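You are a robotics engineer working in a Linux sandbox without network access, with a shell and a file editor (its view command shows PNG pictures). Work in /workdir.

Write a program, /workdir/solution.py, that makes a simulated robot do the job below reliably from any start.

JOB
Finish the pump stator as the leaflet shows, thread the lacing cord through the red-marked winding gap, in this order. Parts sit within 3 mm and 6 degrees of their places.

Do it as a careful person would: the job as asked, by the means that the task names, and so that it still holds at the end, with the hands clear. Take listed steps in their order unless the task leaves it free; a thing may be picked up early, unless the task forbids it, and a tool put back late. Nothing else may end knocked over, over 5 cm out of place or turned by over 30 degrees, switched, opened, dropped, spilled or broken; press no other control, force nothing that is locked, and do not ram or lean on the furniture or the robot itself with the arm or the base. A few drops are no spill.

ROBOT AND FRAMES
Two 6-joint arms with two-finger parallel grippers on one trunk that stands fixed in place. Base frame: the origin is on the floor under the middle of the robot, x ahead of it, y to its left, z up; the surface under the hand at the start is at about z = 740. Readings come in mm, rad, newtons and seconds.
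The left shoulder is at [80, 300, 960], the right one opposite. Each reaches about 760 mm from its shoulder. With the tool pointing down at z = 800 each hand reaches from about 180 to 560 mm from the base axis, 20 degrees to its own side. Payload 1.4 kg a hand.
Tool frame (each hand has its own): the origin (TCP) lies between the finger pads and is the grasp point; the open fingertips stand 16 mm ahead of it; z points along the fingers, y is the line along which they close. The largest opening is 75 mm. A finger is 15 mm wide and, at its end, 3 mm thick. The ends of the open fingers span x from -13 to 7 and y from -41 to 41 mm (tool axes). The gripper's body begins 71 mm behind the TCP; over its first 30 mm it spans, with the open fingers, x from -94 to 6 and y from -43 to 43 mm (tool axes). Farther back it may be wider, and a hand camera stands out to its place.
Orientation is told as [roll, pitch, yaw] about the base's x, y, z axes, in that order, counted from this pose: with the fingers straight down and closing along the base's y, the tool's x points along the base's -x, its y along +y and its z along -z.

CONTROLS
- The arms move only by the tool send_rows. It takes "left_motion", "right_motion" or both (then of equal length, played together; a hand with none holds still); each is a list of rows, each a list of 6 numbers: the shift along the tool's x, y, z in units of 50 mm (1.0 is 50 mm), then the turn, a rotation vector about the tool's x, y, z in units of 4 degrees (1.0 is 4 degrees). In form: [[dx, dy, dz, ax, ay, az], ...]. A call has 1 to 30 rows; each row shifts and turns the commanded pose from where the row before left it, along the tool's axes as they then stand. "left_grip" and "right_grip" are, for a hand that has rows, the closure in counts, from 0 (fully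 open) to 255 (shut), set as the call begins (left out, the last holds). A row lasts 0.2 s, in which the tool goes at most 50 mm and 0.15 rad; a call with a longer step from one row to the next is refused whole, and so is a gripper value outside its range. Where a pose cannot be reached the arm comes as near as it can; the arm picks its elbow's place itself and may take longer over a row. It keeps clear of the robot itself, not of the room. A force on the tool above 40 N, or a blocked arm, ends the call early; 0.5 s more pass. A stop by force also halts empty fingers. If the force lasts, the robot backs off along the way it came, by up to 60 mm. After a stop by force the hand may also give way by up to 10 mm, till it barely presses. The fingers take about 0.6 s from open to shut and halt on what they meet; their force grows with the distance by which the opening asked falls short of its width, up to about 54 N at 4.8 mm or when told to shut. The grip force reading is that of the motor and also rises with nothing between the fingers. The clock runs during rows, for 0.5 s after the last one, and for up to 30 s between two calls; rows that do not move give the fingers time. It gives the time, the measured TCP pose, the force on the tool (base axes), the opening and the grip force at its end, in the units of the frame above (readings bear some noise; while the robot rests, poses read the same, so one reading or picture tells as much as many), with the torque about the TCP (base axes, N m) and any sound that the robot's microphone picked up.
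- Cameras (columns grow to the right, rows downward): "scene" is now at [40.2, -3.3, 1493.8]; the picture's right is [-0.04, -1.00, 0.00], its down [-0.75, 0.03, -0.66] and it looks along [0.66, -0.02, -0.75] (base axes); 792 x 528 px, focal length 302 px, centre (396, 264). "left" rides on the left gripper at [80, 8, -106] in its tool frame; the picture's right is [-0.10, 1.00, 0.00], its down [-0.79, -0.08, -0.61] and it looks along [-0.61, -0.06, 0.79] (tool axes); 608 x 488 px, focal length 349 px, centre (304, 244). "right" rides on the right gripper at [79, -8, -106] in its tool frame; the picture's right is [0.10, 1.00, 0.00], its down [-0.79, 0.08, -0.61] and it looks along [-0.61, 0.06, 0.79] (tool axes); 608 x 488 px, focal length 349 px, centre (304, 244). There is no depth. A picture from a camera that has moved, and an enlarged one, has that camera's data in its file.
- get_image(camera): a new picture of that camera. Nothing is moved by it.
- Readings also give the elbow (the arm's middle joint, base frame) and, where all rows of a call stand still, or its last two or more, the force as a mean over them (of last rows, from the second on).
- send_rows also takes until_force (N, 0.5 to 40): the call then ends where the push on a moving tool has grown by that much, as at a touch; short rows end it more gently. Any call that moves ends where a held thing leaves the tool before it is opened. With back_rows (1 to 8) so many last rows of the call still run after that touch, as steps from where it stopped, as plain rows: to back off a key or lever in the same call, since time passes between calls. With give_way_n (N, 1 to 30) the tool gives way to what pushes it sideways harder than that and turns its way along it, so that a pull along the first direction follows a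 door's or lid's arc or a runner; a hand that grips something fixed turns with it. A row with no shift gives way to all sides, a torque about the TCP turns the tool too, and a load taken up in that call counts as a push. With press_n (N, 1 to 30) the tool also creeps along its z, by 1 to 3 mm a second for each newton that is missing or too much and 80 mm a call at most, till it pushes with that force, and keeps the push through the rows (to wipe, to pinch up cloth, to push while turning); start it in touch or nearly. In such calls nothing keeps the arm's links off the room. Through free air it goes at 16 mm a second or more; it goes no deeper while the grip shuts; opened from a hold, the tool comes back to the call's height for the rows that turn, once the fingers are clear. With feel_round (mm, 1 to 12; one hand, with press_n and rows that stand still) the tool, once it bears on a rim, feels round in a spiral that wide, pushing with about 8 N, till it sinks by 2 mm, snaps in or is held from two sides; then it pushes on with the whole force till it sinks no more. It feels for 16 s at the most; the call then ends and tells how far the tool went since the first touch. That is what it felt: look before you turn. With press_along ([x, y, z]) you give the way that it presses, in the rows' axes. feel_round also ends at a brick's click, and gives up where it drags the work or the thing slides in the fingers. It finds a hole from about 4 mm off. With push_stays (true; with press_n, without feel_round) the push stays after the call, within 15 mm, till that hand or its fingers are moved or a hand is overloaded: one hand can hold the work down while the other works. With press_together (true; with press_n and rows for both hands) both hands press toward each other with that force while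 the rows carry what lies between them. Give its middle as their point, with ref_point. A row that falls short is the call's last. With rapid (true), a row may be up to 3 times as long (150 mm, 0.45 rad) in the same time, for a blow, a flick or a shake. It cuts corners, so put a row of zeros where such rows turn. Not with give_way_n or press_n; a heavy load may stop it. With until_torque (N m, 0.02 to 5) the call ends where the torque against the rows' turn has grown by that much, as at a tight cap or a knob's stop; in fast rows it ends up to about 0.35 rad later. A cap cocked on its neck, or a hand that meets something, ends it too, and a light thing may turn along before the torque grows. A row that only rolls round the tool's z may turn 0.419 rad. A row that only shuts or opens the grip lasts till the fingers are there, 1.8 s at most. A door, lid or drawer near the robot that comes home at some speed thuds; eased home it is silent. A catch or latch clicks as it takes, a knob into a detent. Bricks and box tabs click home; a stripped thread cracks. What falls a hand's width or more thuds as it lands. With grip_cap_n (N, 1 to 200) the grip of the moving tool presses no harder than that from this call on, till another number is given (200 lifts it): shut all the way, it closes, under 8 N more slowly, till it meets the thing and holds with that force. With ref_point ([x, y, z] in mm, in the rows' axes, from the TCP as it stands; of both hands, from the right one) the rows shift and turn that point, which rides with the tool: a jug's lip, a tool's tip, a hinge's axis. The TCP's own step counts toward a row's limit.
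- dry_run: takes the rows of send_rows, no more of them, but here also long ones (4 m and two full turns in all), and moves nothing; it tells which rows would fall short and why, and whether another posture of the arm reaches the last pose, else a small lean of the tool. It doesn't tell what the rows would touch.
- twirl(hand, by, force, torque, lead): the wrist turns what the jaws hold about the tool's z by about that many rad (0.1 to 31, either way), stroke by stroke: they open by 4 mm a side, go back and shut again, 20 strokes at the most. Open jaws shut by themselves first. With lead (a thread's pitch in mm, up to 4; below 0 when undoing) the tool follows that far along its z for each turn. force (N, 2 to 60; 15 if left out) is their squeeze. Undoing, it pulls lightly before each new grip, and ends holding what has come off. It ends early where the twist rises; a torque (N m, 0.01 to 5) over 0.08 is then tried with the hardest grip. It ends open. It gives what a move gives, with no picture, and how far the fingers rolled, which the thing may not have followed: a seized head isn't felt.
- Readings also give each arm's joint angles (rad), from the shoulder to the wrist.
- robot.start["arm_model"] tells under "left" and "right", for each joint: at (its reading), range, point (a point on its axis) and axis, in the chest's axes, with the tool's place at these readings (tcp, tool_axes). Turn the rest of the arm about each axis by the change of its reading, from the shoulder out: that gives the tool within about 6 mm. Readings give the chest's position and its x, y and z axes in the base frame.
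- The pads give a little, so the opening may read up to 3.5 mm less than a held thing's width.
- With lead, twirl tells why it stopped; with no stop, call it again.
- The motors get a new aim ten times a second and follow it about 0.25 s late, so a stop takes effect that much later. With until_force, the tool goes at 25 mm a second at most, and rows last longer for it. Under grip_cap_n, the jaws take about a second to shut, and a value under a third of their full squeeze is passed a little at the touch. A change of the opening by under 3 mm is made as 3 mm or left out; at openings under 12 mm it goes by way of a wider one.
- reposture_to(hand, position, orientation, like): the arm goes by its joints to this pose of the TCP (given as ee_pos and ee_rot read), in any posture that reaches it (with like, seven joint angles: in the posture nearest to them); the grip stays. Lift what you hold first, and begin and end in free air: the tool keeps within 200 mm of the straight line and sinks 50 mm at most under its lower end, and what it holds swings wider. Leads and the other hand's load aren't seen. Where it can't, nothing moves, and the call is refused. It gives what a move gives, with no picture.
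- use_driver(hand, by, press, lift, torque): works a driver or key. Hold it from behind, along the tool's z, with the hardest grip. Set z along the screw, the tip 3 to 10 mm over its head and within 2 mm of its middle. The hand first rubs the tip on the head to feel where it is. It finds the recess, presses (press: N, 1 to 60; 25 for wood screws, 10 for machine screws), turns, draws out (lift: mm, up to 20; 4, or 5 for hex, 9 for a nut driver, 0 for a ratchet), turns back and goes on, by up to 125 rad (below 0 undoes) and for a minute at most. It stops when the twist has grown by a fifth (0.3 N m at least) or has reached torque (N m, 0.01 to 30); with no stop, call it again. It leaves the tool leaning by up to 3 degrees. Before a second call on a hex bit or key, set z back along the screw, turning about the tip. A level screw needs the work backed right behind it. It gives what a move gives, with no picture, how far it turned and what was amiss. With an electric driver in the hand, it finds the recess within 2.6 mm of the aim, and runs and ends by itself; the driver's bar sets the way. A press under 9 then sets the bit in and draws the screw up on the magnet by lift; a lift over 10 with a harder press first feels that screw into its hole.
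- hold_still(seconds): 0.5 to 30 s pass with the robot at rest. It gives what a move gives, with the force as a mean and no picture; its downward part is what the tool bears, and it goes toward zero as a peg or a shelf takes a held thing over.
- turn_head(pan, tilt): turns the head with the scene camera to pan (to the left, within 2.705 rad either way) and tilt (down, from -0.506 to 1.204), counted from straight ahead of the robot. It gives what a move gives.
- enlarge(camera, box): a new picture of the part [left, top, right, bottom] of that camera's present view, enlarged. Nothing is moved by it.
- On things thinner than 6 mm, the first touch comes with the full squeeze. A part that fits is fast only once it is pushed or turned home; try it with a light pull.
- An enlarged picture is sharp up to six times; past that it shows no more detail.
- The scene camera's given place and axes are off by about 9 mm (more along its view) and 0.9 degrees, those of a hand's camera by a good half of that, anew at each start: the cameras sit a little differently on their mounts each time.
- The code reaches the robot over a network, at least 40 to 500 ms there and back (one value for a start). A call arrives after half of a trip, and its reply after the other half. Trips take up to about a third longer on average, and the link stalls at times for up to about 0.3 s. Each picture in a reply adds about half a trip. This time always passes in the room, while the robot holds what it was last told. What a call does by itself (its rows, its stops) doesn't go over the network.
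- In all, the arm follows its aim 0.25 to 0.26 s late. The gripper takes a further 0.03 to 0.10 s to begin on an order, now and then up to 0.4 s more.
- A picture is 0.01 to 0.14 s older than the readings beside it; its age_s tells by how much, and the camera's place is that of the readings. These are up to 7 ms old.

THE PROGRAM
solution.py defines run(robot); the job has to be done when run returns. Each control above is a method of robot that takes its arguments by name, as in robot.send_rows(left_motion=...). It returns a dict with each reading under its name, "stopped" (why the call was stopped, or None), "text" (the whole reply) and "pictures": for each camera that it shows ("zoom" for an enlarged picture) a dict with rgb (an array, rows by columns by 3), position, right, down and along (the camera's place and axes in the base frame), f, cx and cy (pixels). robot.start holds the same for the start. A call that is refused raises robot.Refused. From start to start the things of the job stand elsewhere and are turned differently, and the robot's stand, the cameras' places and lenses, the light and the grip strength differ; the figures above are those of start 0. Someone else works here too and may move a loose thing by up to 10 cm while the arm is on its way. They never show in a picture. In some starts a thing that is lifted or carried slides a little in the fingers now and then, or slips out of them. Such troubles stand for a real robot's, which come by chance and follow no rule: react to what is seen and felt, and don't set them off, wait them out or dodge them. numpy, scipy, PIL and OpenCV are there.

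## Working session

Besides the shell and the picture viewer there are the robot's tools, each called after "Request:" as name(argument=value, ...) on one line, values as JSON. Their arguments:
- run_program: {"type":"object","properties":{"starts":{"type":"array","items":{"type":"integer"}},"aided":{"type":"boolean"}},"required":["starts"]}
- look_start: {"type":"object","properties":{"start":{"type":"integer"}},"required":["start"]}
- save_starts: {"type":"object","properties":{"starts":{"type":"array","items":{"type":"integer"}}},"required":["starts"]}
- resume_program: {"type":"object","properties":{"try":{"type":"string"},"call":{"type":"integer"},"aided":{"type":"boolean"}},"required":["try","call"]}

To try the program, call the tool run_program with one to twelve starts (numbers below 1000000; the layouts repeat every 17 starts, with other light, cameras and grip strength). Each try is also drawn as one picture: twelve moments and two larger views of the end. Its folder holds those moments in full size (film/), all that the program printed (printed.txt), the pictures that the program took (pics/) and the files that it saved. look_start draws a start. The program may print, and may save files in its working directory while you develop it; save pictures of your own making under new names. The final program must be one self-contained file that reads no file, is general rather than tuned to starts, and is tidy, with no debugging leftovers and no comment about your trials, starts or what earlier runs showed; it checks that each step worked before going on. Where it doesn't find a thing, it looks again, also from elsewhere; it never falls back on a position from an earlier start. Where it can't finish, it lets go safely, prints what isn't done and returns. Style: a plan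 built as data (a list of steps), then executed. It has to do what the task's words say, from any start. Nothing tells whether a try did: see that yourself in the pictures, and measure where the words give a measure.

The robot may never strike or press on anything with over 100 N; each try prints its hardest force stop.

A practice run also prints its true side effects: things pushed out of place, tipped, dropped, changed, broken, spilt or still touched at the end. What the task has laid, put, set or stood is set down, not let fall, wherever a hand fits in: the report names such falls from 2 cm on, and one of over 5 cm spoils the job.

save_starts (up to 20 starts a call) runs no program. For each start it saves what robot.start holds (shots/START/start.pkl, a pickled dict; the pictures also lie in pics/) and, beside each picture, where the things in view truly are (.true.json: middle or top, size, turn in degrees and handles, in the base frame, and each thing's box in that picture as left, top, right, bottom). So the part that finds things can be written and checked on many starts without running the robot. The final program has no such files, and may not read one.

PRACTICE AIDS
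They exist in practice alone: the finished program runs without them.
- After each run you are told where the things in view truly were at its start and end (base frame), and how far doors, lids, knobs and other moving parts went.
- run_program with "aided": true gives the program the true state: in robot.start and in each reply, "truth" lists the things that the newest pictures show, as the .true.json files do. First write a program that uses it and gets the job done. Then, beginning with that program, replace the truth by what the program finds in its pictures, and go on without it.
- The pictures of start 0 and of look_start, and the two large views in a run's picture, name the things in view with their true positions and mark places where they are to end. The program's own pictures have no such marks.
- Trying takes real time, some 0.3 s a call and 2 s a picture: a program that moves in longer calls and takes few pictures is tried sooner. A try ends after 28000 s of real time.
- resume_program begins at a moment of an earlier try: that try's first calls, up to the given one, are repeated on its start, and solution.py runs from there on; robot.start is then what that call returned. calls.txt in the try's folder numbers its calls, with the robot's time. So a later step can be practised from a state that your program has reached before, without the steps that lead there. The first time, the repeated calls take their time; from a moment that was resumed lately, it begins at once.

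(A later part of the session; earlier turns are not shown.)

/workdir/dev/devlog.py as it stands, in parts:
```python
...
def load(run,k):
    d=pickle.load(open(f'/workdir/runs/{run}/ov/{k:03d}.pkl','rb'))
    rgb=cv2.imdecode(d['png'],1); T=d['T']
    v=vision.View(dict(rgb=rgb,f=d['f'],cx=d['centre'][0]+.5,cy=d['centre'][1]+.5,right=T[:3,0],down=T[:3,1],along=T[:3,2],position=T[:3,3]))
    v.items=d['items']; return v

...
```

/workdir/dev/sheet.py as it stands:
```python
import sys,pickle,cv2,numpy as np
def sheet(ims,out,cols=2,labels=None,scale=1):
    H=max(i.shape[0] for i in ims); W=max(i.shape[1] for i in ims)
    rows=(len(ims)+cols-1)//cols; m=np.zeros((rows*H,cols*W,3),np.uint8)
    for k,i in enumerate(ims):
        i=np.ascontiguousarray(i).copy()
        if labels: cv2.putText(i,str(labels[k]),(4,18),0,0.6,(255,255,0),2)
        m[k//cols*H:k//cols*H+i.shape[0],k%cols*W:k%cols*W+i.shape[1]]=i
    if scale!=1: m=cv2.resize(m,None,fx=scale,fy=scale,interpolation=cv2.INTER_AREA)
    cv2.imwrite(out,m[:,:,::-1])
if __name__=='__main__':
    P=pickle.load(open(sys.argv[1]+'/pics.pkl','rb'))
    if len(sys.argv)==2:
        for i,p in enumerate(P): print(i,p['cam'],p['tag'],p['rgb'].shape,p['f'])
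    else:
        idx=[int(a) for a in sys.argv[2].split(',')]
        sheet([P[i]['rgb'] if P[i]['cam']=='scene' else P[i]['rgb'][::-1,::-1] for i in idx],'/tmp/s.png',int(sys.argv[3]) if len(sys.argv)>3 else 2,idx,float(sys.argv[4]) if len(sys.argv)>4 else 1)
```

```bash
cd /workdir/dev; cat work.py lace.py devlog.py e11.py e12.py off.py; cat /tmp/t8.py; cat ov.py; cat ../solution.py
```

```text
from hands import *

# ---------------------------------------------------------------- putting parts in


class Fitter(Hands):
    def post(self, arm, tools, points, part):
        """Send the other hand's camera to where it sees these points from the side while the arm's tool takes these poses."""
        watcher = arm.partner
        own = unit(points.mean(0) - (tools[0] @ arm.mount)[:3, 3])

        def cost(sights, postures):
            return np.abs(postures - watcher.joints).max(1) + 10 * np.maximum(np.abs(sights @ own) - 0.5, 0)

        others = [arm.joints_for(tool) for tool in tools]
        try:
            self.travel(watcher, self.vantage(watcher, points, part, cost, (15, 60), (220, 320), others, True))
        except Trouble as trouble:
            log("no post", trouble)
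            return
        if not watcher.trimmed:
            self.sight_stator(self.photo(watcher, Z * 25, 200), 12)

    def watch(self, arm, point, span, part):
        """A picture of a part from an arm's camera that the stator has set right, or None."""
        local = apply(inv(arm.camera), point)
        if not (arm.trimmed and local[2] < 400 and (np.abs(local[:2]) < local[2] * arm.lens[1] / arm.lens[0] / 2).all()):
            return None
        view = self.photo(arm, point, span)
        self.sight_stator(view)
        return self.screen(view, part)

    def measure(self, arm, seat, span=125):
        """Set the held part's pose right by pictures of it with the stator; True if both hands' cameras agree on it."""
        part = arm.held
        part.T = arm.tool @ arm.in_hand
        point = (part.centre + seat.over(seat.T, seat.STROKE)[:3, 3]) / 2
        view = self.photo(arm, point, span)
        placed = self.sight_stator(view, 4 if arm.trimmed else 16)
        held = 4 * self.fit_held(arm, view)
        lever = leverage(HERE, part.T[:3, 3])
        placed = self.DRIFT * (2 if arm.trimmed else 12) if placed is None else 4 * lever @ placed @ lever.T + self.DRIFT / 4
        view = self.watch(arm.partner, point, span, part)
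        if not view:
            return False
        fit, slack = locate(part, [view], part.T, placed + held, 3), self.slack(arm, self.SLID)
        if fit.share < 0.85:
            other = locate(part, [view], part.T, placed + slack, 12)
            log("  wide", fit.share, fit.merit, "->", other.share, other.merit, twist_to(part.T, other.T))
            if other.merit > fit.merit + 0.12:
                fit, held = other, slack
        miss = twist_to(part.T, fit.T)
        log("watched", fit.share, fit.count, miss, view=view, items=[(part, fit.T)])
        if fit.share < 0.5 or fit.count < 12:
            return False
        arm.trim(nudged(part.T, placed @ np.linalg.solve(placed + held, miss)) @ inv(part.T))
        arm.in_hand, part.T = inv(arm.tool) @ fit.T, fit.T
        if (np.array(apart(inv(arm.hold.T), arm.in_hand)) > (3, 5)).any():
            log("SLID by watcher")
            arm.hold = Hold(inv(arm.in_hand), arm.hold.width)
        return True

    def enter(self, arm, seat, chain, strict):
        """Line the held part up with the seat's mouth and lead it in; True if the pictures show it inside."""
        def lead(lift, step):
            self.lead(arm, arm.in_hand, seat.over(chain.way, lift), -seat.out, step, seat.FORCE)

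        self.measure(arm, seat)
        lead(seat.STROKE + 4, 3)
        for _ in range(6):
            self.measure(arm, seat)
            _, miss = seat.offset(arm.held.T)
            log("AT", _ - seat.STROKE, miss)
            if np.linalg.norm(miss) < seat.PLAY:
                break
            arm.glide(shift(-0.8 * miss) @ arm.aim)
        checkpoint(self, "mouth")
        lead(max(seat.STROKE - seat.ENTRY, chain.lift), 3)
        agreed = self.measure(arm, seat)
        lift, miss = seat.offset(arm.held.T)
        log("ENTRY", agreed, lift - seat.STROKE, miss)
        return lift < seat.STROKE - 1.8 and np.linalg.norm(miss) < seat.ASTRAY and (agreed or not strict)

    def insert(self, chain, seat):
        """Put the held part into its seat and let go; False if it has slid so that it needs another hold."""
        arm, hold = chain.links[0]
        part = arm.held
        tools = [seat.over(chain.way, lift) @ hold.T for lift in (seat.STROKE, chain.lift, seat.STROKE + self.APPROACH)]
        self.travel(arm, arm.joints_for(tools[-1]))
        points = np.vstack([apply(seat.over(chain.way, seat.STROKE + 4), part.spine(0, part.LENGTH * 0.6)),
                            apply(seat.T, part.spine(*part.SHOWN))])
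        self.post(arm, tools, points, part)
        checkpoint(self, "approach")
        self.measure(arm, seat, 200)
        for attempt in range(6):
            if arm.hold is not hold:
                return False
            self.lead(arm, arm.in_hand, seat.over(chain.way, seat.STROKE + self.HOVER), -seat.out, 14, 8)
            if self.enter(arm, seat, chain, attempt < 2):
                break
            arm.glide(seat.over(arm.aim, seat.ENTRY + 20), 5)
        else:
            raise Trouble(f"the {part.NAME} would not go in")
        self.lead(arm, arm.in_hand, seat.over(chain.way, chain.lift), -seat.out, 7, seat.FORCE + 2.5, 0.2)
        checkpoint(self, "release")
        self.measure(arm, seat)
        log("RELEASE", seat.offset(part.T))
        arm.let_go(5)
        part.seated, seat.part, seat.arm = True, part, arm
        arm.glide(seat.over(arm.aim, seat.RETREAT), 6)
        return True

    def examine(self, seat):
        """Find how the part has come to rest in its seat, from both hands."""
        part = seat.part
        point = apply(seat.T, Z * np.mean(part.SHOWN))
        views = [view for view in (self.watch(arm, point, 130, part) for arm in self.arms) if view]
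        likely = sorted(seat.rests, key=lambda T: -refine(part, views, T, seat.LOOSE, (8, 4)).merit)[:8]
        fits = [refine(part, views, T, seat.LOOSE, (8, 5, 3, 2)) for T in likely]
        fit = max(fits, key=lambda fit: fit.merit)
        for view in views:
            log("examine", view.arm.name, [round(fit.merit, 2) for fit in fits], view=view, items=[(part, fit.T)])
        log("SEATED", fit.share, fit.count, twist_to(HERE, inv(seat.T) @ fit.T))
        log_truth(part.NAME)
        part.T = fit.T
        return fit

    def place(self, seat):
        for _ in range(12):
            holder = next((arm for arm in self.arms if arm.held), None)
            chain = self.chain(seat, [part for part in self.parts if isinstance(part, seat.kind) and not part.seated], holder)
            if not holder:
                self.pick(chain)
            elif len(chain.links) > 1:
                self.hand_over(chain)
            elif self.insert(chain, seat):
                return
        raise Trouble("it keeps sliding in the fingers")
from work import *

# ---------------------------------------------------------------- threading the cord


def bodkin_pose(tail, yaw, pitch):
    """The bodkin with its tail here, turned from the gap's line by yaw and its point raised by pitch."""
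    return shift(tail) @ turn(Z, Stator.GAP + yaw) @ turn(Y, 90 + pitch) @ shift(-Z * Bodkin.LENGTH)


class Lacer(Fitter):
    PULL = 22.0
    PUSHER = shift(Gripper.BACK[1][-1], 0, Gripper.TIP) @ inv(tool_axes(0, 54))
    WIDE, NARROW = 18.0, 8.0

    def push_on(self, seat):
        """Close the fingers loosely round the cord, and push the bodkin in by its tail as far as the stack's rim lets them."""
        arm, part = seat.arm, seat.part
        start = shift(part.tail * (1, 1, 0) + 3 * seat.out + Z * 2) @ turn(Z, Stator.GAP + 180) @ inv(self.PUSHER)
        if apart(arm.tool, start)[0] > 25:
            self.travel(arm, arm.joints_for(shift(Z * 20 + seat.out * 12) @ start), 16)
            self.sight_stator(self.photo(arm, part.tail, 150), 12)
        self.settle(arm, start, 1.5)
        log("pinch", view=self.photo(arm.partner, part.tail, 120))
        arm.rest(4, opening=2.6)
        log("cord", arm.opening)
        goal = station(Stator.GAP, Stator.OUTSIDE - 3.5, 3) @ turn(Z, 180)
        self.lead(arm, self.PUSHER, goal, -seat.out, 4, seat.FORCE, 0.4)
        log("pushed", view=self.photo(arm.partner, part.centre, 120))
        arm.rest(4, opening=12)
        arm.glide(seat.over(arm.aim, 8), 5, 0)
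        arm.glide(shift(Z * 35 + seat.out * 12) @ arm.aim, 8, 0)

    def bore_poses(self, seat):
        """The tool's poses in the bore, as near the gap as its fingers get when they are wide and when they are narrow."""
        arm = seat.arm
        for tilt in range(22, 48, 2):
            tools = [station(Stator.GAP, radius, -3) @ tool_axes(180, tilt) @ shift(-Gripper.FRONT, 0, -Gripper.TIP)
                     for radius in range(29, 8, -1)]
            poses = [next((tool for tool in tools if self.room_at(arm, tool, opening, seat.part) > gap), None)
                     for opening, gap in ((self.WIDE, 1.2), (self.NARROW, -1.0))]
            if poses[0] is not None and arm.spare(poses[0]) > 8:
                log("bore", tilt, [apply(T, (7, 0, 16)) @ seat.out for T in poses], arm.spare(poses[0]))
                return poses
        raise Trouble("the bodkin's point can't be reached")

    def look_over(self, seat, tool):
        """From over the ring, find how far the bodkin still stands out of the gap."""
        arm = seat.arm
        self.travel(arm, arm.joints_for(shift(Z * 55 + seat.out * 40) @ tool), self.WIDE)
        self.sight_stator(self.photo(arm, Z * 15 + seat.out * 25, 170), 12)
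        if self.examine(seat).share < 0.45:
            raise Lost(seat.part)
        return seat.offset(seat.part.T)[0]

    def take_point(self, seat, wide, narrow):
        """Grip the bodkin behind its taper, where it stands out into the bore."""
        arm, part = seat.arm, seat.part
        arm.glide(shift(Z * 52 + seat.out * 22) @ wide, pause=0)
        self.settle(arm, shift(Z * 3) @ wide @ shift(-Z * 18), 2.5)
        self.sight_stator(self.photo(arm, Z * 15 + seat.out * 25, 150), 4)
        self.lead(arm, HERE, wide, wide[:3, 2], 4, seat.FORCE)
        arm.rest(3, opening=self.NARROW)
        arm.glide(narrow @ inv(arm.tool) @ arm.aim, 2)
        log("astride", twist_to(narrow, arm.tool), arm.force, view=self.photo(arm, part.centre, 100))
        arm.rest(4, opening=0)
        log("closed", arm.opening, twist_to(narrow, arm.tool), arm.force, view=self.photo(arm, part.centre, 100))
        if arm.opening < 1.2:
            arm.rest(3, opening=self.NARROW)
            arm.glide(shift(Z * 52 + seat.out * 22) @ wide, 8)
            return False
        part.T = shift(-Z * 5) @ seat.over(seat.T, seat.offset(part.T)[0])
        arm.keep(part, Hold(inv(part.T) @ arm.tool, arm.opening + 1.5))
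        return True

    def change_ends(self, seat):
        """Bring the bodkin, let go in the gap, into the fingers by its point."""
        wide, narrow = self.bore_poses(seat)
        edge = apply(narrow, (Gripper.FRONT, 0, Gripper.TIP - 5)) @ seat.out
        for attempt in range(6):
            self.push_on(seat)
            bite = edge - (Stator.OUTSIDE - Bodkin.LENGTH + self.look_over(seat, wide))
            log("bite", bite)
            checkpoint(self, "pushed")
            if bite > 11 - 2 * attempt:
                if self.take_point(seat, wide, narrow):
                    return
                self.look_over(seat, wide)
        raise Trouble("the fingers keep missing the bodkin's point")

    def pull(self, arm, goal):
        if not arm.glide(goal @ inv(arm.in_hand), 4.5, until_force=self.PULL):
            raise Trouble(f"the cord would not run: {arm.stopped}")
        arm.held.T = arm.tool @ arm.in_hand
        log("pulled", arm.held.tail, arm.force, arm.opening, view=self.photo(None, (arm.held.tail + (-50, -50, 0)) / 2, 260))
        log_truth("bodkin")

    def resting_way(self, arm):
        """The held bodkin's way down to a free spot, on the side away from the separators and past the gap if it can be."""
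        out, options = station(Stator.GAP)[:3, 0], []
        for angle, radius, yaw in itertools.product(range(150, 240, 10), range(110, 170, 10), range(-45, 76, 15)):
            tail = station(angle, radius, BENCH + 2)[:3, 3]
            way = np.array([bodkin_pose(tail + Z * height, yaw, pitch) for height, pitch in ((215, 20), (120, 14), (60, 8), (18, 4))])
            if arm.spare(way @ inv(arm.in_hand)).min() > 15:
                options.append((max(tail @ out, 45) + radius + abs(yaw) / 5, len(options), way))
        for _, _, way in sorted(options):
            if all(self.clearance(arm, joints) > 12 for joints in arm.joints_for(way @ inv(arm.in_hand))):
                return way
        raise Trouble("there is no place to lay the bodkin")

    def draw_through(self, seat):
        """Draw the bodkin into the bore, raising its point so that the arm reaches, then up with the cord, and lay it down."""
        arm, part = seat.arm, seat.part
        ways = [np.array([bodkin_pose(seat.out * radius + Z * height, 0, pitch) for radius, height in ((34, 5), (38, 50), (70, 200))])
                for pitch in (20, 10, 30, 0)]
        for goal in max(ways, key=lambda way: min(arm.spare(way @ inv(arm.in_hand)).min(), 30)):
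            self.pull(arm, goal)
        checkpoint(self, "drawn")
        for goal in self.resting_way(arm):
            self.pull(arm, goal)
        self.lead(arm, arm.in_hand, shift(-Z * 26) @ goal, -Z, 3)
        part.T = shift(-Z * 18) @ goal
        self.back_off(arm, 20)
"""development logging: log() prints to log.txt and keeps overlays"""
import builtins,time,os,pickle,cv2,numpy as np
import vision
np.set_printoptions(precision=2,suppress=True,linewidth=200)
T0=time.time(); N=[0]; STATE={}
def fmt(a):
    if isinstance(a,(float,np.floating)): return f'{a:.2f}'
    if isinstance(a,np.ndarray) and a.shape==(6,) and STATE.get('deg',True): return str(np.r_[a[:3],np.degrees(a[3:])])
    return str(a).replace('np.float64','').replace('np.float32','').replace('array','')
def overlay(view,items):
    im=view.rgb.copy()
    for shape,T in items:
        e=vision.seen_edges(shape,T,view)
        if len(e)==0: continue
        e=vision.moved(T,e); px,n,_=vision.image_edges(view,e); off,st=vision.seek_edges(view,e,2.5)
        for p,o,s in zip(px,off,st):
            cv2.circle(im,(int(round(p[0])),int(round(p[1]))),1,(0,255,0) if s>0.2 and abs(o)<1.2 else (255,0,255),-1)
    return im[::-1,::-1] if view.size[0]<700 else im
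def log(*a,view=None,items=()):
    tag=''
    if view is not None and not STATE.get('offline'):
        os.makedirs('ov',exist_ok=True); N[0]+=1; tag=f'[ov{N[0]}]'
        cv2.imwrite(f'ov/{N[0]:03d}.jpg',overlay(view,items)[:,:,::-1])
        pickle.dump(dict(png=cv2.imencode('.png',view.rgb)[1],f=view.f,centre=view.centre,T=view.T,items=[(type(s).__name__,T) for s,T in items]),open(f'ov/{N[0]:03d}.pkl','wb'))
    line=f"{time.time()-T0:5.0f} c{STATE.get('calls',0)} t{STATE.get('time',0):.0f} "+' '.join(fmt(x) for x in a)+' '+tag
    if STATE.get('offline'): print(line)
    else:
        with open('log.txt','a') as f: f.write(line+'\n')
builtins.log=log
class Spy:
    """counts calls, keeps the truth"""
    def __init__(s,robot):
        s.r=robot; s.start=robot.start; s.Refused=robot.Refused; s.truth=robot.start.get('truth')
        log('wall clock',time.time())
    def __getattr__(s,name):
        def call(**k):
            r=getattr(s.r,name)(**k); STATE['calls']=STATE.get('calls',0)+1
            if 'time' in r: STATE['time']=r['time']
            if r.get('truth'): s.truth=STATE['truth']=r['truth']
            if r.get('stopped'): log('STOPPED',r['stopped'])
            snd=[l for l in r.get('text','').split('\n') if 'sound' in l or 'heard' in l or 'short' in l]
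            if snd: log('TEXT',snd)
            return r
        return call
import copy
def checkpoint(b,tag=''):
    """save the program's state beside the number of calls made"""
    if STATE.get('offline'): return
    holders=[b]+b.arms; robot=b.robot
    for h in holders: h.robot=None
    try:
        os.makedirs('cp',exist_ok=True); pickle.dump(b,open(f"cp/{STATE['calls']}.pkl",'wb'))
    finally:
        for h in holders: h.robot=robot
    log('CHECKPOINT',STATE['calls'],tag)
builtins.checkpoint=checkpoint
def restore(robot,run,call,cls=None):
    b=pickle.load(open(f'/workdir/runs/{run}/cp/{call}.pkl','rb')); STATE['calls']=call
    if cls: b.__class__=cls
    for h in [b]+b.arms: h.robot=robot
    for a in b.arms:
        if not hasattr(a,'untrimmed'): a.untrimmed=None
    for p in b.parts: p.__dict__={**type(p)(p.T).__dict__,**p.__dict__}
    return b
def load(run,k):
    d=pickle.load(open(f'/workdir/runs/{run}/ov/{k:03d}.pkl','rb'))
    rgb=cv2.imdecode(d['png'],1); T=d['T']
    v=vision.View(dict(rgb=rgb,f=d['f'],cx=d['centre'][0]+.5,cy=d['centre'][1]+.5,right=T[:3,0],down=T[:3,1],along=T[:3,2],position=T[:3,3]))
    v.items=d['items']; return v

def log_truth(name):
    for t in STATE.get('truth',[]) if isinstance(STATE.get('truth',[]),list) else STATE['truth']['things']:
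        if name.split()[-1] in t['name'] and t.get('centre',[0,0,0])[2]>795 or 'bodkin' in name and 'bodkin' in t['name']:
            log('TRUTH',t['name'],t.get('centre'),'yaw',t.get('yaw'),'tilt',t.get('tilt'),t.get('foot_top_z'))
builtins.log_truth=log_truth
import devlog,traceback,os
from lace import *
def setup(robot,cls):
    b=cls(robot)
    for arm in b.arms:
        ok=b.find_mount(arm)
        arm.follow(arm.swing(arm.told,b.parked(arm)))
        if not ok: b.find_mount(arm)
    assert b.find_stator()
    b.survey({BlueSleeve:1,YellowSleeve:1,RedSleeve:1,Separator:3,Wedge:6})
    T=b.find_bodkin((-60,-150,BENCH))
    b.parts.append(Bodkin(T))
    for arm in b.arms:
        b.calibrate(arm); log('offsets',list(np.degrees(arm.offsets).round(2)),arm.linkage.root[:3,3])
        if arm.name=='left': b.travel(arm,b.parked(arm))
    checkpoint(b,'setup')
    return b
def run(robot):
    start=int(os.getcwd().split('start')[-1])
    robot=devlog.Spy(robot)
    try:
        b=setup(robot,Lacer)
        if start in (0,18,24,1,4,7,13):
            b.study(b.parts[-1]); log_truth('bodkin'); checkpoint(b,'studied')
            seats=[Gap()]
        else:
            seats=[Lead(k) for k in (RedSleeve,YellowSleeve,BlueSleeve)]
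        for seat in seats:
            log('=====',seat.name)
            b.place(seat); b.examine(seat)
            b.seat=seat; checkpoint(b,'placed')
            if isinstance(seat,Gap):
                b.push_on(seat); b.examine(seat); checkpoint(b,'pushed')
                b.take_point(seat); checkpoint(b,'taken'); b.draw_through(seat)
                b.travel(seat.arm,b.parked(seat.arm)); log('end',view=b.photo(None,np.array([-70,-30,-50.]),300)); log_truth('bodkin')
    except Exception:
        log(traceback.format_exc())
import devlog,traceback,os
from lace import *
def run(robot):
    start=int(os.getcwd().split('start')[-1].split('_')[0])
    robot=devlog.Spy(robot)
    try:
        b=devlog.restore(robot,f'019_start{start}',{0:79,24:78}[start],Lacer)
        seat=Gap(); seat.arm,seat.part=b.seat.arm,b.seat.part; b.seat=seat
        b.change_ends(seat)
        checkpoint(b,'taken'); b.draw_through(seat)
        b.travel(seat.arm,b.parked(seat.arm)); log('end',view=b.photo(None,np.array([-70,0,-50.]),300)); log_truth('bodkin')
    except Exception:
        log(traceback.format_exc())
import devlog,pickle,time
devlog.STATE['offline']=True
from grips import *
class R: pass
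def bench(S,cls=Planner,done=False):
    r=R(); r.start=pickle.load(open('/workdir/shots/0/start.pkl','rb'))
    b=cls(r); b.calibration.move_base(shift(-S[0]+5,-S[1]+5,-835))
    for k in range(6): b.parts.append(Wedge(shift(-49,140+36*k,-87),True))
    for k in range(3): b.parts.append(Separator(shift(-69,-245-48*k,-83),True))
    for k,c in enumerate((BlueSleeve,RedSleeve,YellowSleeve)): b.parts.append(c(shift(-70,-390-37*k,-75),True))
    b.racks=[(np.r_[p.T[:2,3],BENCH+p.RACK/2],np.array([25,28,p.RACK/2])) for p in b.parts]
    b.racks+=[(np.array([-69,-245,BENCH])+m,np.array(h)) for m,h in Separator.RACK_END]
    for a in b.arms: a.read=b.parked(a).copy(); a.told=a.read.copy()
    if done:
        for p,s in zip(b.parts,[Slot(a) for a in Stator.OPEN_SLOTS]+[Pocket(a) for a in Stator.POCKETS]+[Lead(k) for k in (BlueSleeve,RedSleeve,YellowSleeve)]): p.T,p.seated=s.T,True
    return b
LAY=[(600,50),(550,50),(550,0),(600,0),(550,100),(500,150),(550,-50),(600,-50)]
SOF={0:0,1:1,4:1,5:1,9:1,13:1,15:1,2:2,3:3,8:3,14:3,6:4,12:4,7:5,16:5,10:6,11:7}
def show(b,seat,parts):
    t=time.time()
    try:
        c=b.chain(seat,parts); links,part=c.links,c.part
        cost=b.delivery_cost(*links[-1],seat,c.way,None)[0]; H=holds_for(seat.kind)
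        gaps=[round(b.finger_gap(a,h,a2,h2)) for (a,h),(a2,h2) in zip(links,links[1:])]
        tool=seat.over(c.way,c.lift)@links[-1][1].T; arm=links[-1][0]; pk=c.start@links[0][1].T
        print(f'{seat.name:34} y={part.T[1,3]:.0f}',[(a.name[0],H.index(h)) for a,h in links],gaps,f'cost {cost:.0f} lift {c.lift:.0f} lean {apart(c.way,seat.T)[1]:.0f} tilt {np.degrees(np.arccos(-tool[2,2])):.0f} gap {b.room_at(arm,tool,links[-1][1].width+3,part):.1f} spare {arm.spare(tool):.0f} | pick gap {b.room_at(links[0][0],pk,links[0][1].width+13,part):.1f} spare {links[0][0].spare(pk):.0f} hc {links[0][1].cost:.1f} {time.time()-t:.1f}s')
        return c
    except Trouble as e:
        print(seat.name,e,f'{time.time()-t:.1f}s')
import devlog,pickle,time,glob
devlog.STATE['offline']=True
from lace import *
from sheet import sheet
ims=[]
for run in ('019_start18','019_start0','019_start24'):
    b=pickle.load(open(sorted(glob.glob(f'/workdir/runs/{run}/cp/*.pkl'),key=lambda f:int(f.split('/')[-1][:-4]))[0],'rb'))
    b.racks[-3:]=[(m,np.array(h)) for (m,_),(_,h) in zip(b.racks[-3:],Separator.RACK_END[1:])]
    part=b.parts[-1]; origin=b.racks[-2][0]
    shape=Rests([(m-origin,h) for m,h in b.racks[-3:]])
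    sight, level = unit(part.centre - b.head[:3, 3]), unit(np.cross(Z, part.T[:3, 2]))
    doubt = np.diag(spread(3, 3) ** 2)
    doubt[:3, :3] += np.outer(sight, sight) * 7 ** 2
    doubt[3:, 3:] += np.outer(level, level) * np.radians(10) ** 2
    guesses = []
    for S in (HERE, shift(Z * part.LENGTH) @ turn(X, 180)):
        lever = leverage(shift(part.centre), (part.T @ S)[:3, 3])
        guesses += [(0, part.T @ S @ turn(Z, roll), lever @ doubt @ lever.T) for roll in (0, 90,180,270)]
    for k in (13,14,15,16):
        v=devlog.load(run,k); v.arm=None
        v.screens=[lambda p:np.any([(np.abs(p-m)<h-0.3).all(1) for m,h in b.racks],0)]
        f=locate(shape,[v],shift(origin),np.r_[4,4,3,np.radians([.5,.5,1])],8)
        log(run,k,'rests',f.share,f.count,twist_to(shift(origin),f.T))
        v.T=shift(origin)@inv(f.T)@v.T
        t=time.time()
        fits = [(merit, locate(part, [v], T, doubt + b.DRIFT, 12)) for merit, T, doubt in guesses]
        guesses = sorted([(merit + fit.merit+part.favour(v,fit.T), fit.T, fit.covariance) for merit, fit in fits if fit.share > 0.3], key=lambda guess: -guess[0])[:4]
        for m,f in sorted(fits,key=lambda x:-x[0]-x[1].merit-part.favour(v,x[1].T))[:4]: log('    ',m+0.,f.merit,part.favour(v,f.T),f.share,(apply(f.T, part.middle)-origin*(1,1,0)).round(1), f.T[2, :3].round(2),f.T[1,2])
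        ims.append(devlog.overlay(v,[(part,guesses[0][1])]))
sheet(ims,'/tmp/s.png',4,None,0.65)
import sys,cv2
from sheet import sheet
run=sys.argv[1]; idx=[int(a) for a in sys.argv[2].split(',')]
sheet([cv2.imread(f'/workdir/runs/{run}/ov/{i:03d}.jpg')[:,:,::-1] for i in idx],'/tmp/s.png',int(sys.argv[3]) if len(sys.argv)>3 else 2,idx,float(sys.argv[4]) if len(sys.argv)>4 else 1)
import sys
sys.path.insert(0,'/workdir/dev')
from e12 import run
```

```bash
cd /workdir; python3 - <<'E'
import json,glob
d=json.load(open(glob.glob('shots/0/pics/*scene.true.json')[0]))
for t in (d if isinstance(d,list) else d['things']): print({k:v for k,v in t.items() if k!='box'})
E
for s in $(seq 0 16); do python3 - $s <<'E'
import json,glob,sys
d=json.load(open(glob.glob(f'/workdir/shots/{sys.argv[1]}/pics/*scene.true.json')[0]))
for t in (d if isinstance(d,list) else d['things']):
    if 'bodkin' in t['name'] : print(sys.argv[1],{k:v for k,v in t.items() if k not in('box','name')})
E
done; grep -h "study\|bodkin" runs/019_start24/log.txt | head -12 | cut -c1-420
```

```text
{'name': 'slot wedge', 'centre': [546.0, 365.0, 779.0], 'size': [9.0, 3.0, 62.0], 'yaw': -90.0, 'tilt': 2, 'foot_top_z': [748.0, 810.0]}
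{'name': 'slot wedge', 'centre': [546.0, 329.0, 779.0], 'size': [9.0, 3.0, 62.0], 'yaw': -90.0, 'tilt': 2, 'foot_top_z': [748.0, 810.0]}
{'name': 'slot wedge', 'centre': [546.0, 293.0, 779.0], 'size': [9.0, 3.0, 62.0], 'yaw': -90.0, 'tilt': 2, 'foot_top_z': [748.0, 810.0]}
{'name': 'slot wedge', 'centre': [546.0, 257.0, 779.0], 'size': [9.0, 3.0, 62.0], 'yaw': -90.0, 'tilt': 2, 'foot_top_z': [748.0, 810.0]}
{'name': 'slot wedge', 'centre': [546.0, 221.0, 779.0], 'size': [9.0, 3.0, 62.0], 'yaw': -90.0, 'tilt': 2, 'foot_top_z': [748.0, 810.0]}
{'name': 'slot wedge', 'centre': [546.0, 185.0, 779.0], 'size': [9.0, 3.0, 62.0], 'yaw': -90.0, 'tilt': 2, 'foot_top_z': [748.0, 810.0]}
{'name': 'phase separator', 'centre': [525.0, -200.0, 766.0], 'size': [34.0, 3.0, 28.0], 'yaw': -90.0, 'tilt': 0, 'foot_top_z': [752.0, 780.0]}
{'name': 'phase separator', 'centre': [525.0, -248.0, 766.0], 'size': [34.0, 3.0, 28.0], 'yaw': -90.0, 'tilt': 0, 'foot_top_z': [752.0, 780.0]}
{'name': 'phase separator', 'centre': [525.0, -296.0, 766.0], 'size': [34.0, 3.0, 28.0], 'yaw': -90.0, 'tilt': 0, 'foot_top_z': [752.0, 780.0]}
{'name': 'blue lead sleeve', 'centre': [525.0, -345.0, 782.0], 'size': [8.0, 8.0, 45.0], 'yaw': -90.0, 'tilt': 0, 'foot_top_z': [760.0, 805.0]}
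{'name': 'lacing cord', 'centre': [500.0, -54.0, 772.0], 'corners': [[511.0, -155.0, 747.0], [551.0, 23.0, 862.0], [502.0, -5.0, 746.0], [471.0, -144.0, 741.0]], 'top_z': 868.0}
{'name': 'red-marked winding gap', 'top': [554.0, 4.0, 843.0], 'size': [13.0, 16.0], 'yaw': -45.0}
{'name': 'lacing bodkin', 'centre': [517.0, -105.0, 755.0], 'size': [58.0, 5.0, 3.0], 'yaw': -91.0, 'tilt': 0, 'foot_top_z': [754.0, 757.0]}
{'name': 'yellow patch lead', 'centre': [500.0, 549.0, 743.0], 'corners': [[478.0, 490.0, 742.0], [522.0, 490.0, 742.0], [526.0, 631.0, 746.0], [474.0, 631.0, 746.0]], 'top_z': 746.0}
{'name': 'blue patch lead', 'centre': [600.0, 549.0, 743.0], 'corners': [[578.0, 490.0, 742.0], [622.0, 490.0, 742.0], [626.0, 631.0, 746.0], [574.0, 631.0, 746.0]], 'top_z': 746.0}
{'name': 'blue plug', 'centre': [626.0, 660.0, 746.0], 'size': [13.0, 13.0, 60.0], 'yaw': 0.0, 'tilt': 90, 'foot_top_z': [740.0, 753.0]}
0 {'centre': [517.0, -105.0, 755.0], 'size': [58.0, 5.0, 3.0], 'yaw': -91.0, 'tilt': 0, 'foot_top_z': [754.0, 757.0]}
1 {'centre': [488.0, -113.0, 746.0], 'size': [58.0, 5.0, 3.0], 'yaw': -91.0, 'tilt': 90, 'foot_top_z': [744.0, 749.0]}
2 {'centre': [481.0, -153.0, 755.0], 'size': [58.0, 5.0, 3.0], 'yaw': -86.0, 'tilt': 0, 'foot_top_z': [754.0, 757.0]}
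3 {'centre': [539.0, -152.0, 746.0], 'size': [58.0, 5.0, 3.0], 'yaw': -94.0, 'tilt': 90, 'foot_top_z': [744.0, 749.0]}
4 {'centre': [479.0, -106.0, 755.0], 'size': [58.0, 5.0, 3.0], 'yaw': -87.0, 'tilt': 0, 'foot_top_z': [754.0, 757.0]}
5 {'centre': [480.0, -117.0, 755.0], 'size': [58.0, 5.0, 3.0], 'yaw': -86.0, 'tilt': 0, 'foot_top_z': [754.0, 757.0]}
7 {'centre': [419.0, -19.0, 755.0], 'size': [58.0, 5.0, 3.0], 'yaw': -89.0, 'tilt': 18, 'foot_top_z': [744.0, 765.0]}
9 {'centre': [474.0, -108.0, 755.0], 'size': [58.0, 5.0, 3.0], 'yaw': -86.0, 'tilt': 0, 'foot_top_z': [754.0, 757.0]}
13 {'centre': [474.0, -102.0, 755.0], 'size': [58.0, 5.0, 3.0], 'yaw': -95.0, 'tilt': 0, 'foot_top_z': [754.0, 757.0]}
14 {'centre': [533.0, -153.0, 755.0], 'size': [58.0, 5.0, 3.0], 'yaw': -92.0, 'tilt': 0, 'foot_top_z': [754.0, 757.0]}
15 {'centre': [473.0, -118.0, 754.0], 'size': [58.0, 5.0, 3.0], 'yaw': -88.0, 'tilt': 18, 'foot_top_z': [744.0, 765.0]}
16 {'centre': [443.0, -6.0, 742.0], 'size': [58.0, 5.0, 3.0], 'yaw': -90.0, 'tilt': 90, 'foot_top_z': [740.0, 745.0]}
   22 c10 t6 bodkin [((0.37), (0.65), ([ -73., -164.,  -85.]), ([ 0.18, -0.98, -0.  ])), ((0.23), (0.41), ([ -73., -166.,  -85.]), ([-0.17,  0.98,  0.  ])), ((0.22), (0.4), ([ -73., -165.,  -85.]), ([-0.16,  0.99, -0.  ])), ((0.22), (0.44), ([ 32., -36., -85.]), ([-0.74,  0.67, -0.  ])), ((0.19), (0.4), ([ 40., -32., -85.]), ([ 0.66, -0.75,  0.  ]))] [ov4]
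  116 c32 t92 study [(0, (0.7), (0.82), ([ -75.8, -164.8,  -86.9]), ([ 1.  , -0.02,  0.01])), (0, (0.4), (0.47), ([ -75.5, -165.3,  -82.2]), ([ 0.02, -1.  , -0.09])), (0, (0.36), (0.41), ([ -76.2, -163.1,  -81.2]), ([ 1.  , -0.01,  0.09])), (0, (0.47), (0.47), ([ -75.3, -166.2,  -82.3]), ([-0.01, -0.99,  0.11]))] [ov13]
  122 c34 t97 study [((0.7), (0.29), (0.32), ([ -76. , -164. ,  -82.1]), ([ 0.98, -0.04,  0.21])), ((0.47), (0.33), (0.36), ([ -75.6, -164.2,  -79.8]), ([-0.  , -0.96, -0.28])), ((0.4), (0.18), (0.17), ([ -75.3, -164.8,  -86.4]), ([ 0.01, -1.  ,  0.04])), ((0.36), (0.43), (0.43), ([ -75.9, -164.7,  -79.4]), ([ 0.95,  0.02, -0.3 ]))] [ov14]
  122 c34 t97 TRUTH lacing bodkin [419.0, -19.0, 755.0] yaw -89.00 tilt 18 [744.0, 765.0] 
  122 c34 t97 ===== bodkin in the marked gap 
  135 c36 t108 look right lacing bodkin 0.67 90 [ 1.51  1.06 -0.6  -1.93 -0.69 -2.77] [0.92 1.25 1.87] [ov15]
  139 c39 t113 look right lacing bodkin 0.21 6 [ 0.4  -0.12 -0.18  0.05  0.    0.12] [0.95 1.5  1.5 ] [ov16]
  151 c44 t121 held lacing bodkin 0.43 3 [ 0.81  0.   -0.14 -0.   -0.2  -0.  ] [ov17]
  182 c48 t130 held lacing bodkin 0.12 1 [ 0.17  0.   -0.03  0.   -0.04 -0.  ] [ov20]
  202 c54 t138 held lacing bodkin 0.00 0 [ 0.11  0.   -0.02 -0.   -0.03 -0.  ] [ov24]
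  213 c58 t142 held lacing bodkin 0.00 0 [-0.88  0.02 -1.49  0.27  2.65 -0.05] [ov28]
  229 c64 t148 held lacing bodkin 0.00 0 [-0.99 -0.14 -1.6   0.16  2.99 -0.22] [ov32]
```

```bash
cd /workdir; grep -h "held\|watched\|ENTRY\|RELEASE\|SEATED" runs/019_start0/log.txt | cut -c1-200 | head -24; sed -n '/===== bodkin/,$p' runs/019_start24/log.txt | grep -v "lead \|settle" | cut -c1-180 | head -30; cd dev; ./py ov.py 019_start24 15,16,17,20 4 0.65
```

```text
  152 c44 t124 held lacing bodkin 0.79 27 [ 1.15 -0.08 -0.43  0.06 -0.5   0.17] [ov17]
  183 c48 t135 held lacing bodkin 0.79 27 [ 1.15 -0.14 -0.48  0.04 -0.46  0.21] [ov20]
  186 c49 t135 watched 0.96 85 [ 1.71  0.85 -0.63  0.3  -0.02 -0.09] [ov22]
  202 c54 t144 held lacing bodkin 0.65 22 [ 1.19 -0.11 -0.42  0.02 -0.51  0.15] [ov24]
  206 c55 t144 watched 0.94 83 [ 0.93  0.77 -0.54 -0.08 -0.13 -0.16] [ov26]
  216 c59 t149 held lacing bodkin 0.74 26 [ 1.23 -0.11 -0.43  0.01 -0.55  0.12] [ov28]
  219 c60 t149 watched 0.94 79 [-0.91 -0.32 -0.33 -0.23 -0.05  0.2 ] [ov30]
  239 c66 t157 held lacing bodkin 0.85 29 [ 1.13 -0.16 -0.43 -0.01 -0.43  0.17] [ov32]
  242 c67 t157 watched 0.87 48 [ 0.19  0.29 -0.15 -0.05 -0.16 -0.01] [ov34]
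  242 c67 t157 ENTRY True -9.26 [-0.06  0.06 -0.02] 
  266 c74 t167 held lacing bodkin 0.74 26 [ 1.18 -0.08 -0.42  0.03 -0.5   0.12] [ov36]
  269 c75 t167 watched 0.55 6 [ 0.21  0.33 -0.26 -0.    0.03  0.03] [ov38]
  269 c75 t167 RELEASE ((16.510287025583096), ([-0.28,  0.28, -0.28])) 
  280 c79 t172 SEATED 0.58 30 [ 5.01  0.08 15.83 -0.26  0.64  0.06] 
  320 c94 t191 SEATED 0.68 28 [ 4.1  -0.04 -2.46  0.76  0.2  90.02] 
  122 c34 t97 ===== bodkin in the marked gap 
  127 c34 t97 chain 4.60 [('right', 19)] 9.00 
  127 c34 t97 vantage right 1.00 1 [  69.67 -100.06  151.89] 
  135 c36 t108 look right lacing bodkin 0.67 90 [ 1.51  1.06 -0.6  -1.93 -0.69 -2.77] [0.92 1.25 1.87] [ov15]
  139 c39 t113 look right lacing bodkin 0.21 6 [ 0.4  -0.12 -0.18  0.05  0.    0.12] [0.95 1.5  1.5 ] [ov16]
  145 c42 t118 closed 3.60 [-0.42  0.39 -0.05 -0.11 -0.02  0.05] [-1.53 -1.04  0.51] 
  151 c44 t121   wide 0.10 1 [11.97  0.   -1.59  0.   -3.69  0.01] 
  151 c44 t121 held lacing bodkin 0.43 3 [ 0.81  0.   -0.14 -0.   -0.2  -0.  ] [ov17]
  154 c44 t121 chain 3.00 [('right', 102)] 12.00 
  168 c45 t126 vantage left 1.00 1 [-127.82  198.41  214.16] 
  177 c47 t130 stator left 0.71 405 [-5.22 -2.24 -0.68 -0.01  0.25 -0.19] [ov18]
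  177 c47 t130 CHECKPOINT 47 approach 
  182 c48 t130 stator right 0.82 84 [-1.82  2.8  -2.57 -0.11  0.25  0.24] [ov19]
  182 c48 t130   wide 0.20 2 [10.57  0.01 -1.44  0.   -3.29 -0.01] 
  182 c48 t130 held lacing bodkin 0.12 1 [ 0.17  0.   -0.03  0.   -0.04 -0.  ] [ov20]
  185 c49 t130 stator left 0.65 319 [ 0.11 -0.11 -0.03 -0.01  0.02  0.01] [ov21]
  185 c49 t130 watched 0.86 48 [ 1.44  0.64 -2.07 -1.58  1.53  0.65] [ov22]
  202 c54 t138 stator right 0.75 77 [ 0.47  0.11  0.18 -0.07  0.11  0.19] [ov23]
  202 c54 t138   wide 0.45 5 [ 6.74  0.   -1.11  0.   -2.31 -0.01] 
  202 c54 t138 held lacing bodkin 0.00 0 [ 0.11  0.   -0.02 -0.   -0.03 -0.  ] [ov24]
  204 c55 t138 stator left 0.50 86 [-0.02 -0.06  0.18 -0.13 -0.1  -0.11] [ov25]
  204 c55 t138 watched 0.94 79 [ 0.77  0.34  0.4  -0.46  0.55  0.05] [ov26]
  212 c58 t142 stator right 0.70 81 [-0.01  0.12  0.3  -0.05 -0.02  0.17] [ov27]
  213 c58 t142   wide 0.36 4 [ 7.36 -0.   -1.21 -0.   -2.64  0.  ] 
  213 c58 t142 held lacing bodkin 0.00 0 [-0.88  0.02 -1.49  0.27  2.65 -0.05] [ov28]
  215 c59 t142 stator left 0.56 96 [ 0.02 -0.01  0.04 -0.04 -0.04 -0.03] [ov29]
  215 c59 t142 watched 0.95 80 [ 0.25 -0.03 -0.09 -0.12  0.38 -0.08] [ov30]
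  215 c59 t142 AT 4.56 [-0.26  0.26  0.52] 
  215 c59 t142 CHECKPOINT 59 mouth 
  228 c64 t148 stator right 0.73 91 [ 0.64 -0.24 -0.17 -0.03  0.04  0.15] [ov31]
```

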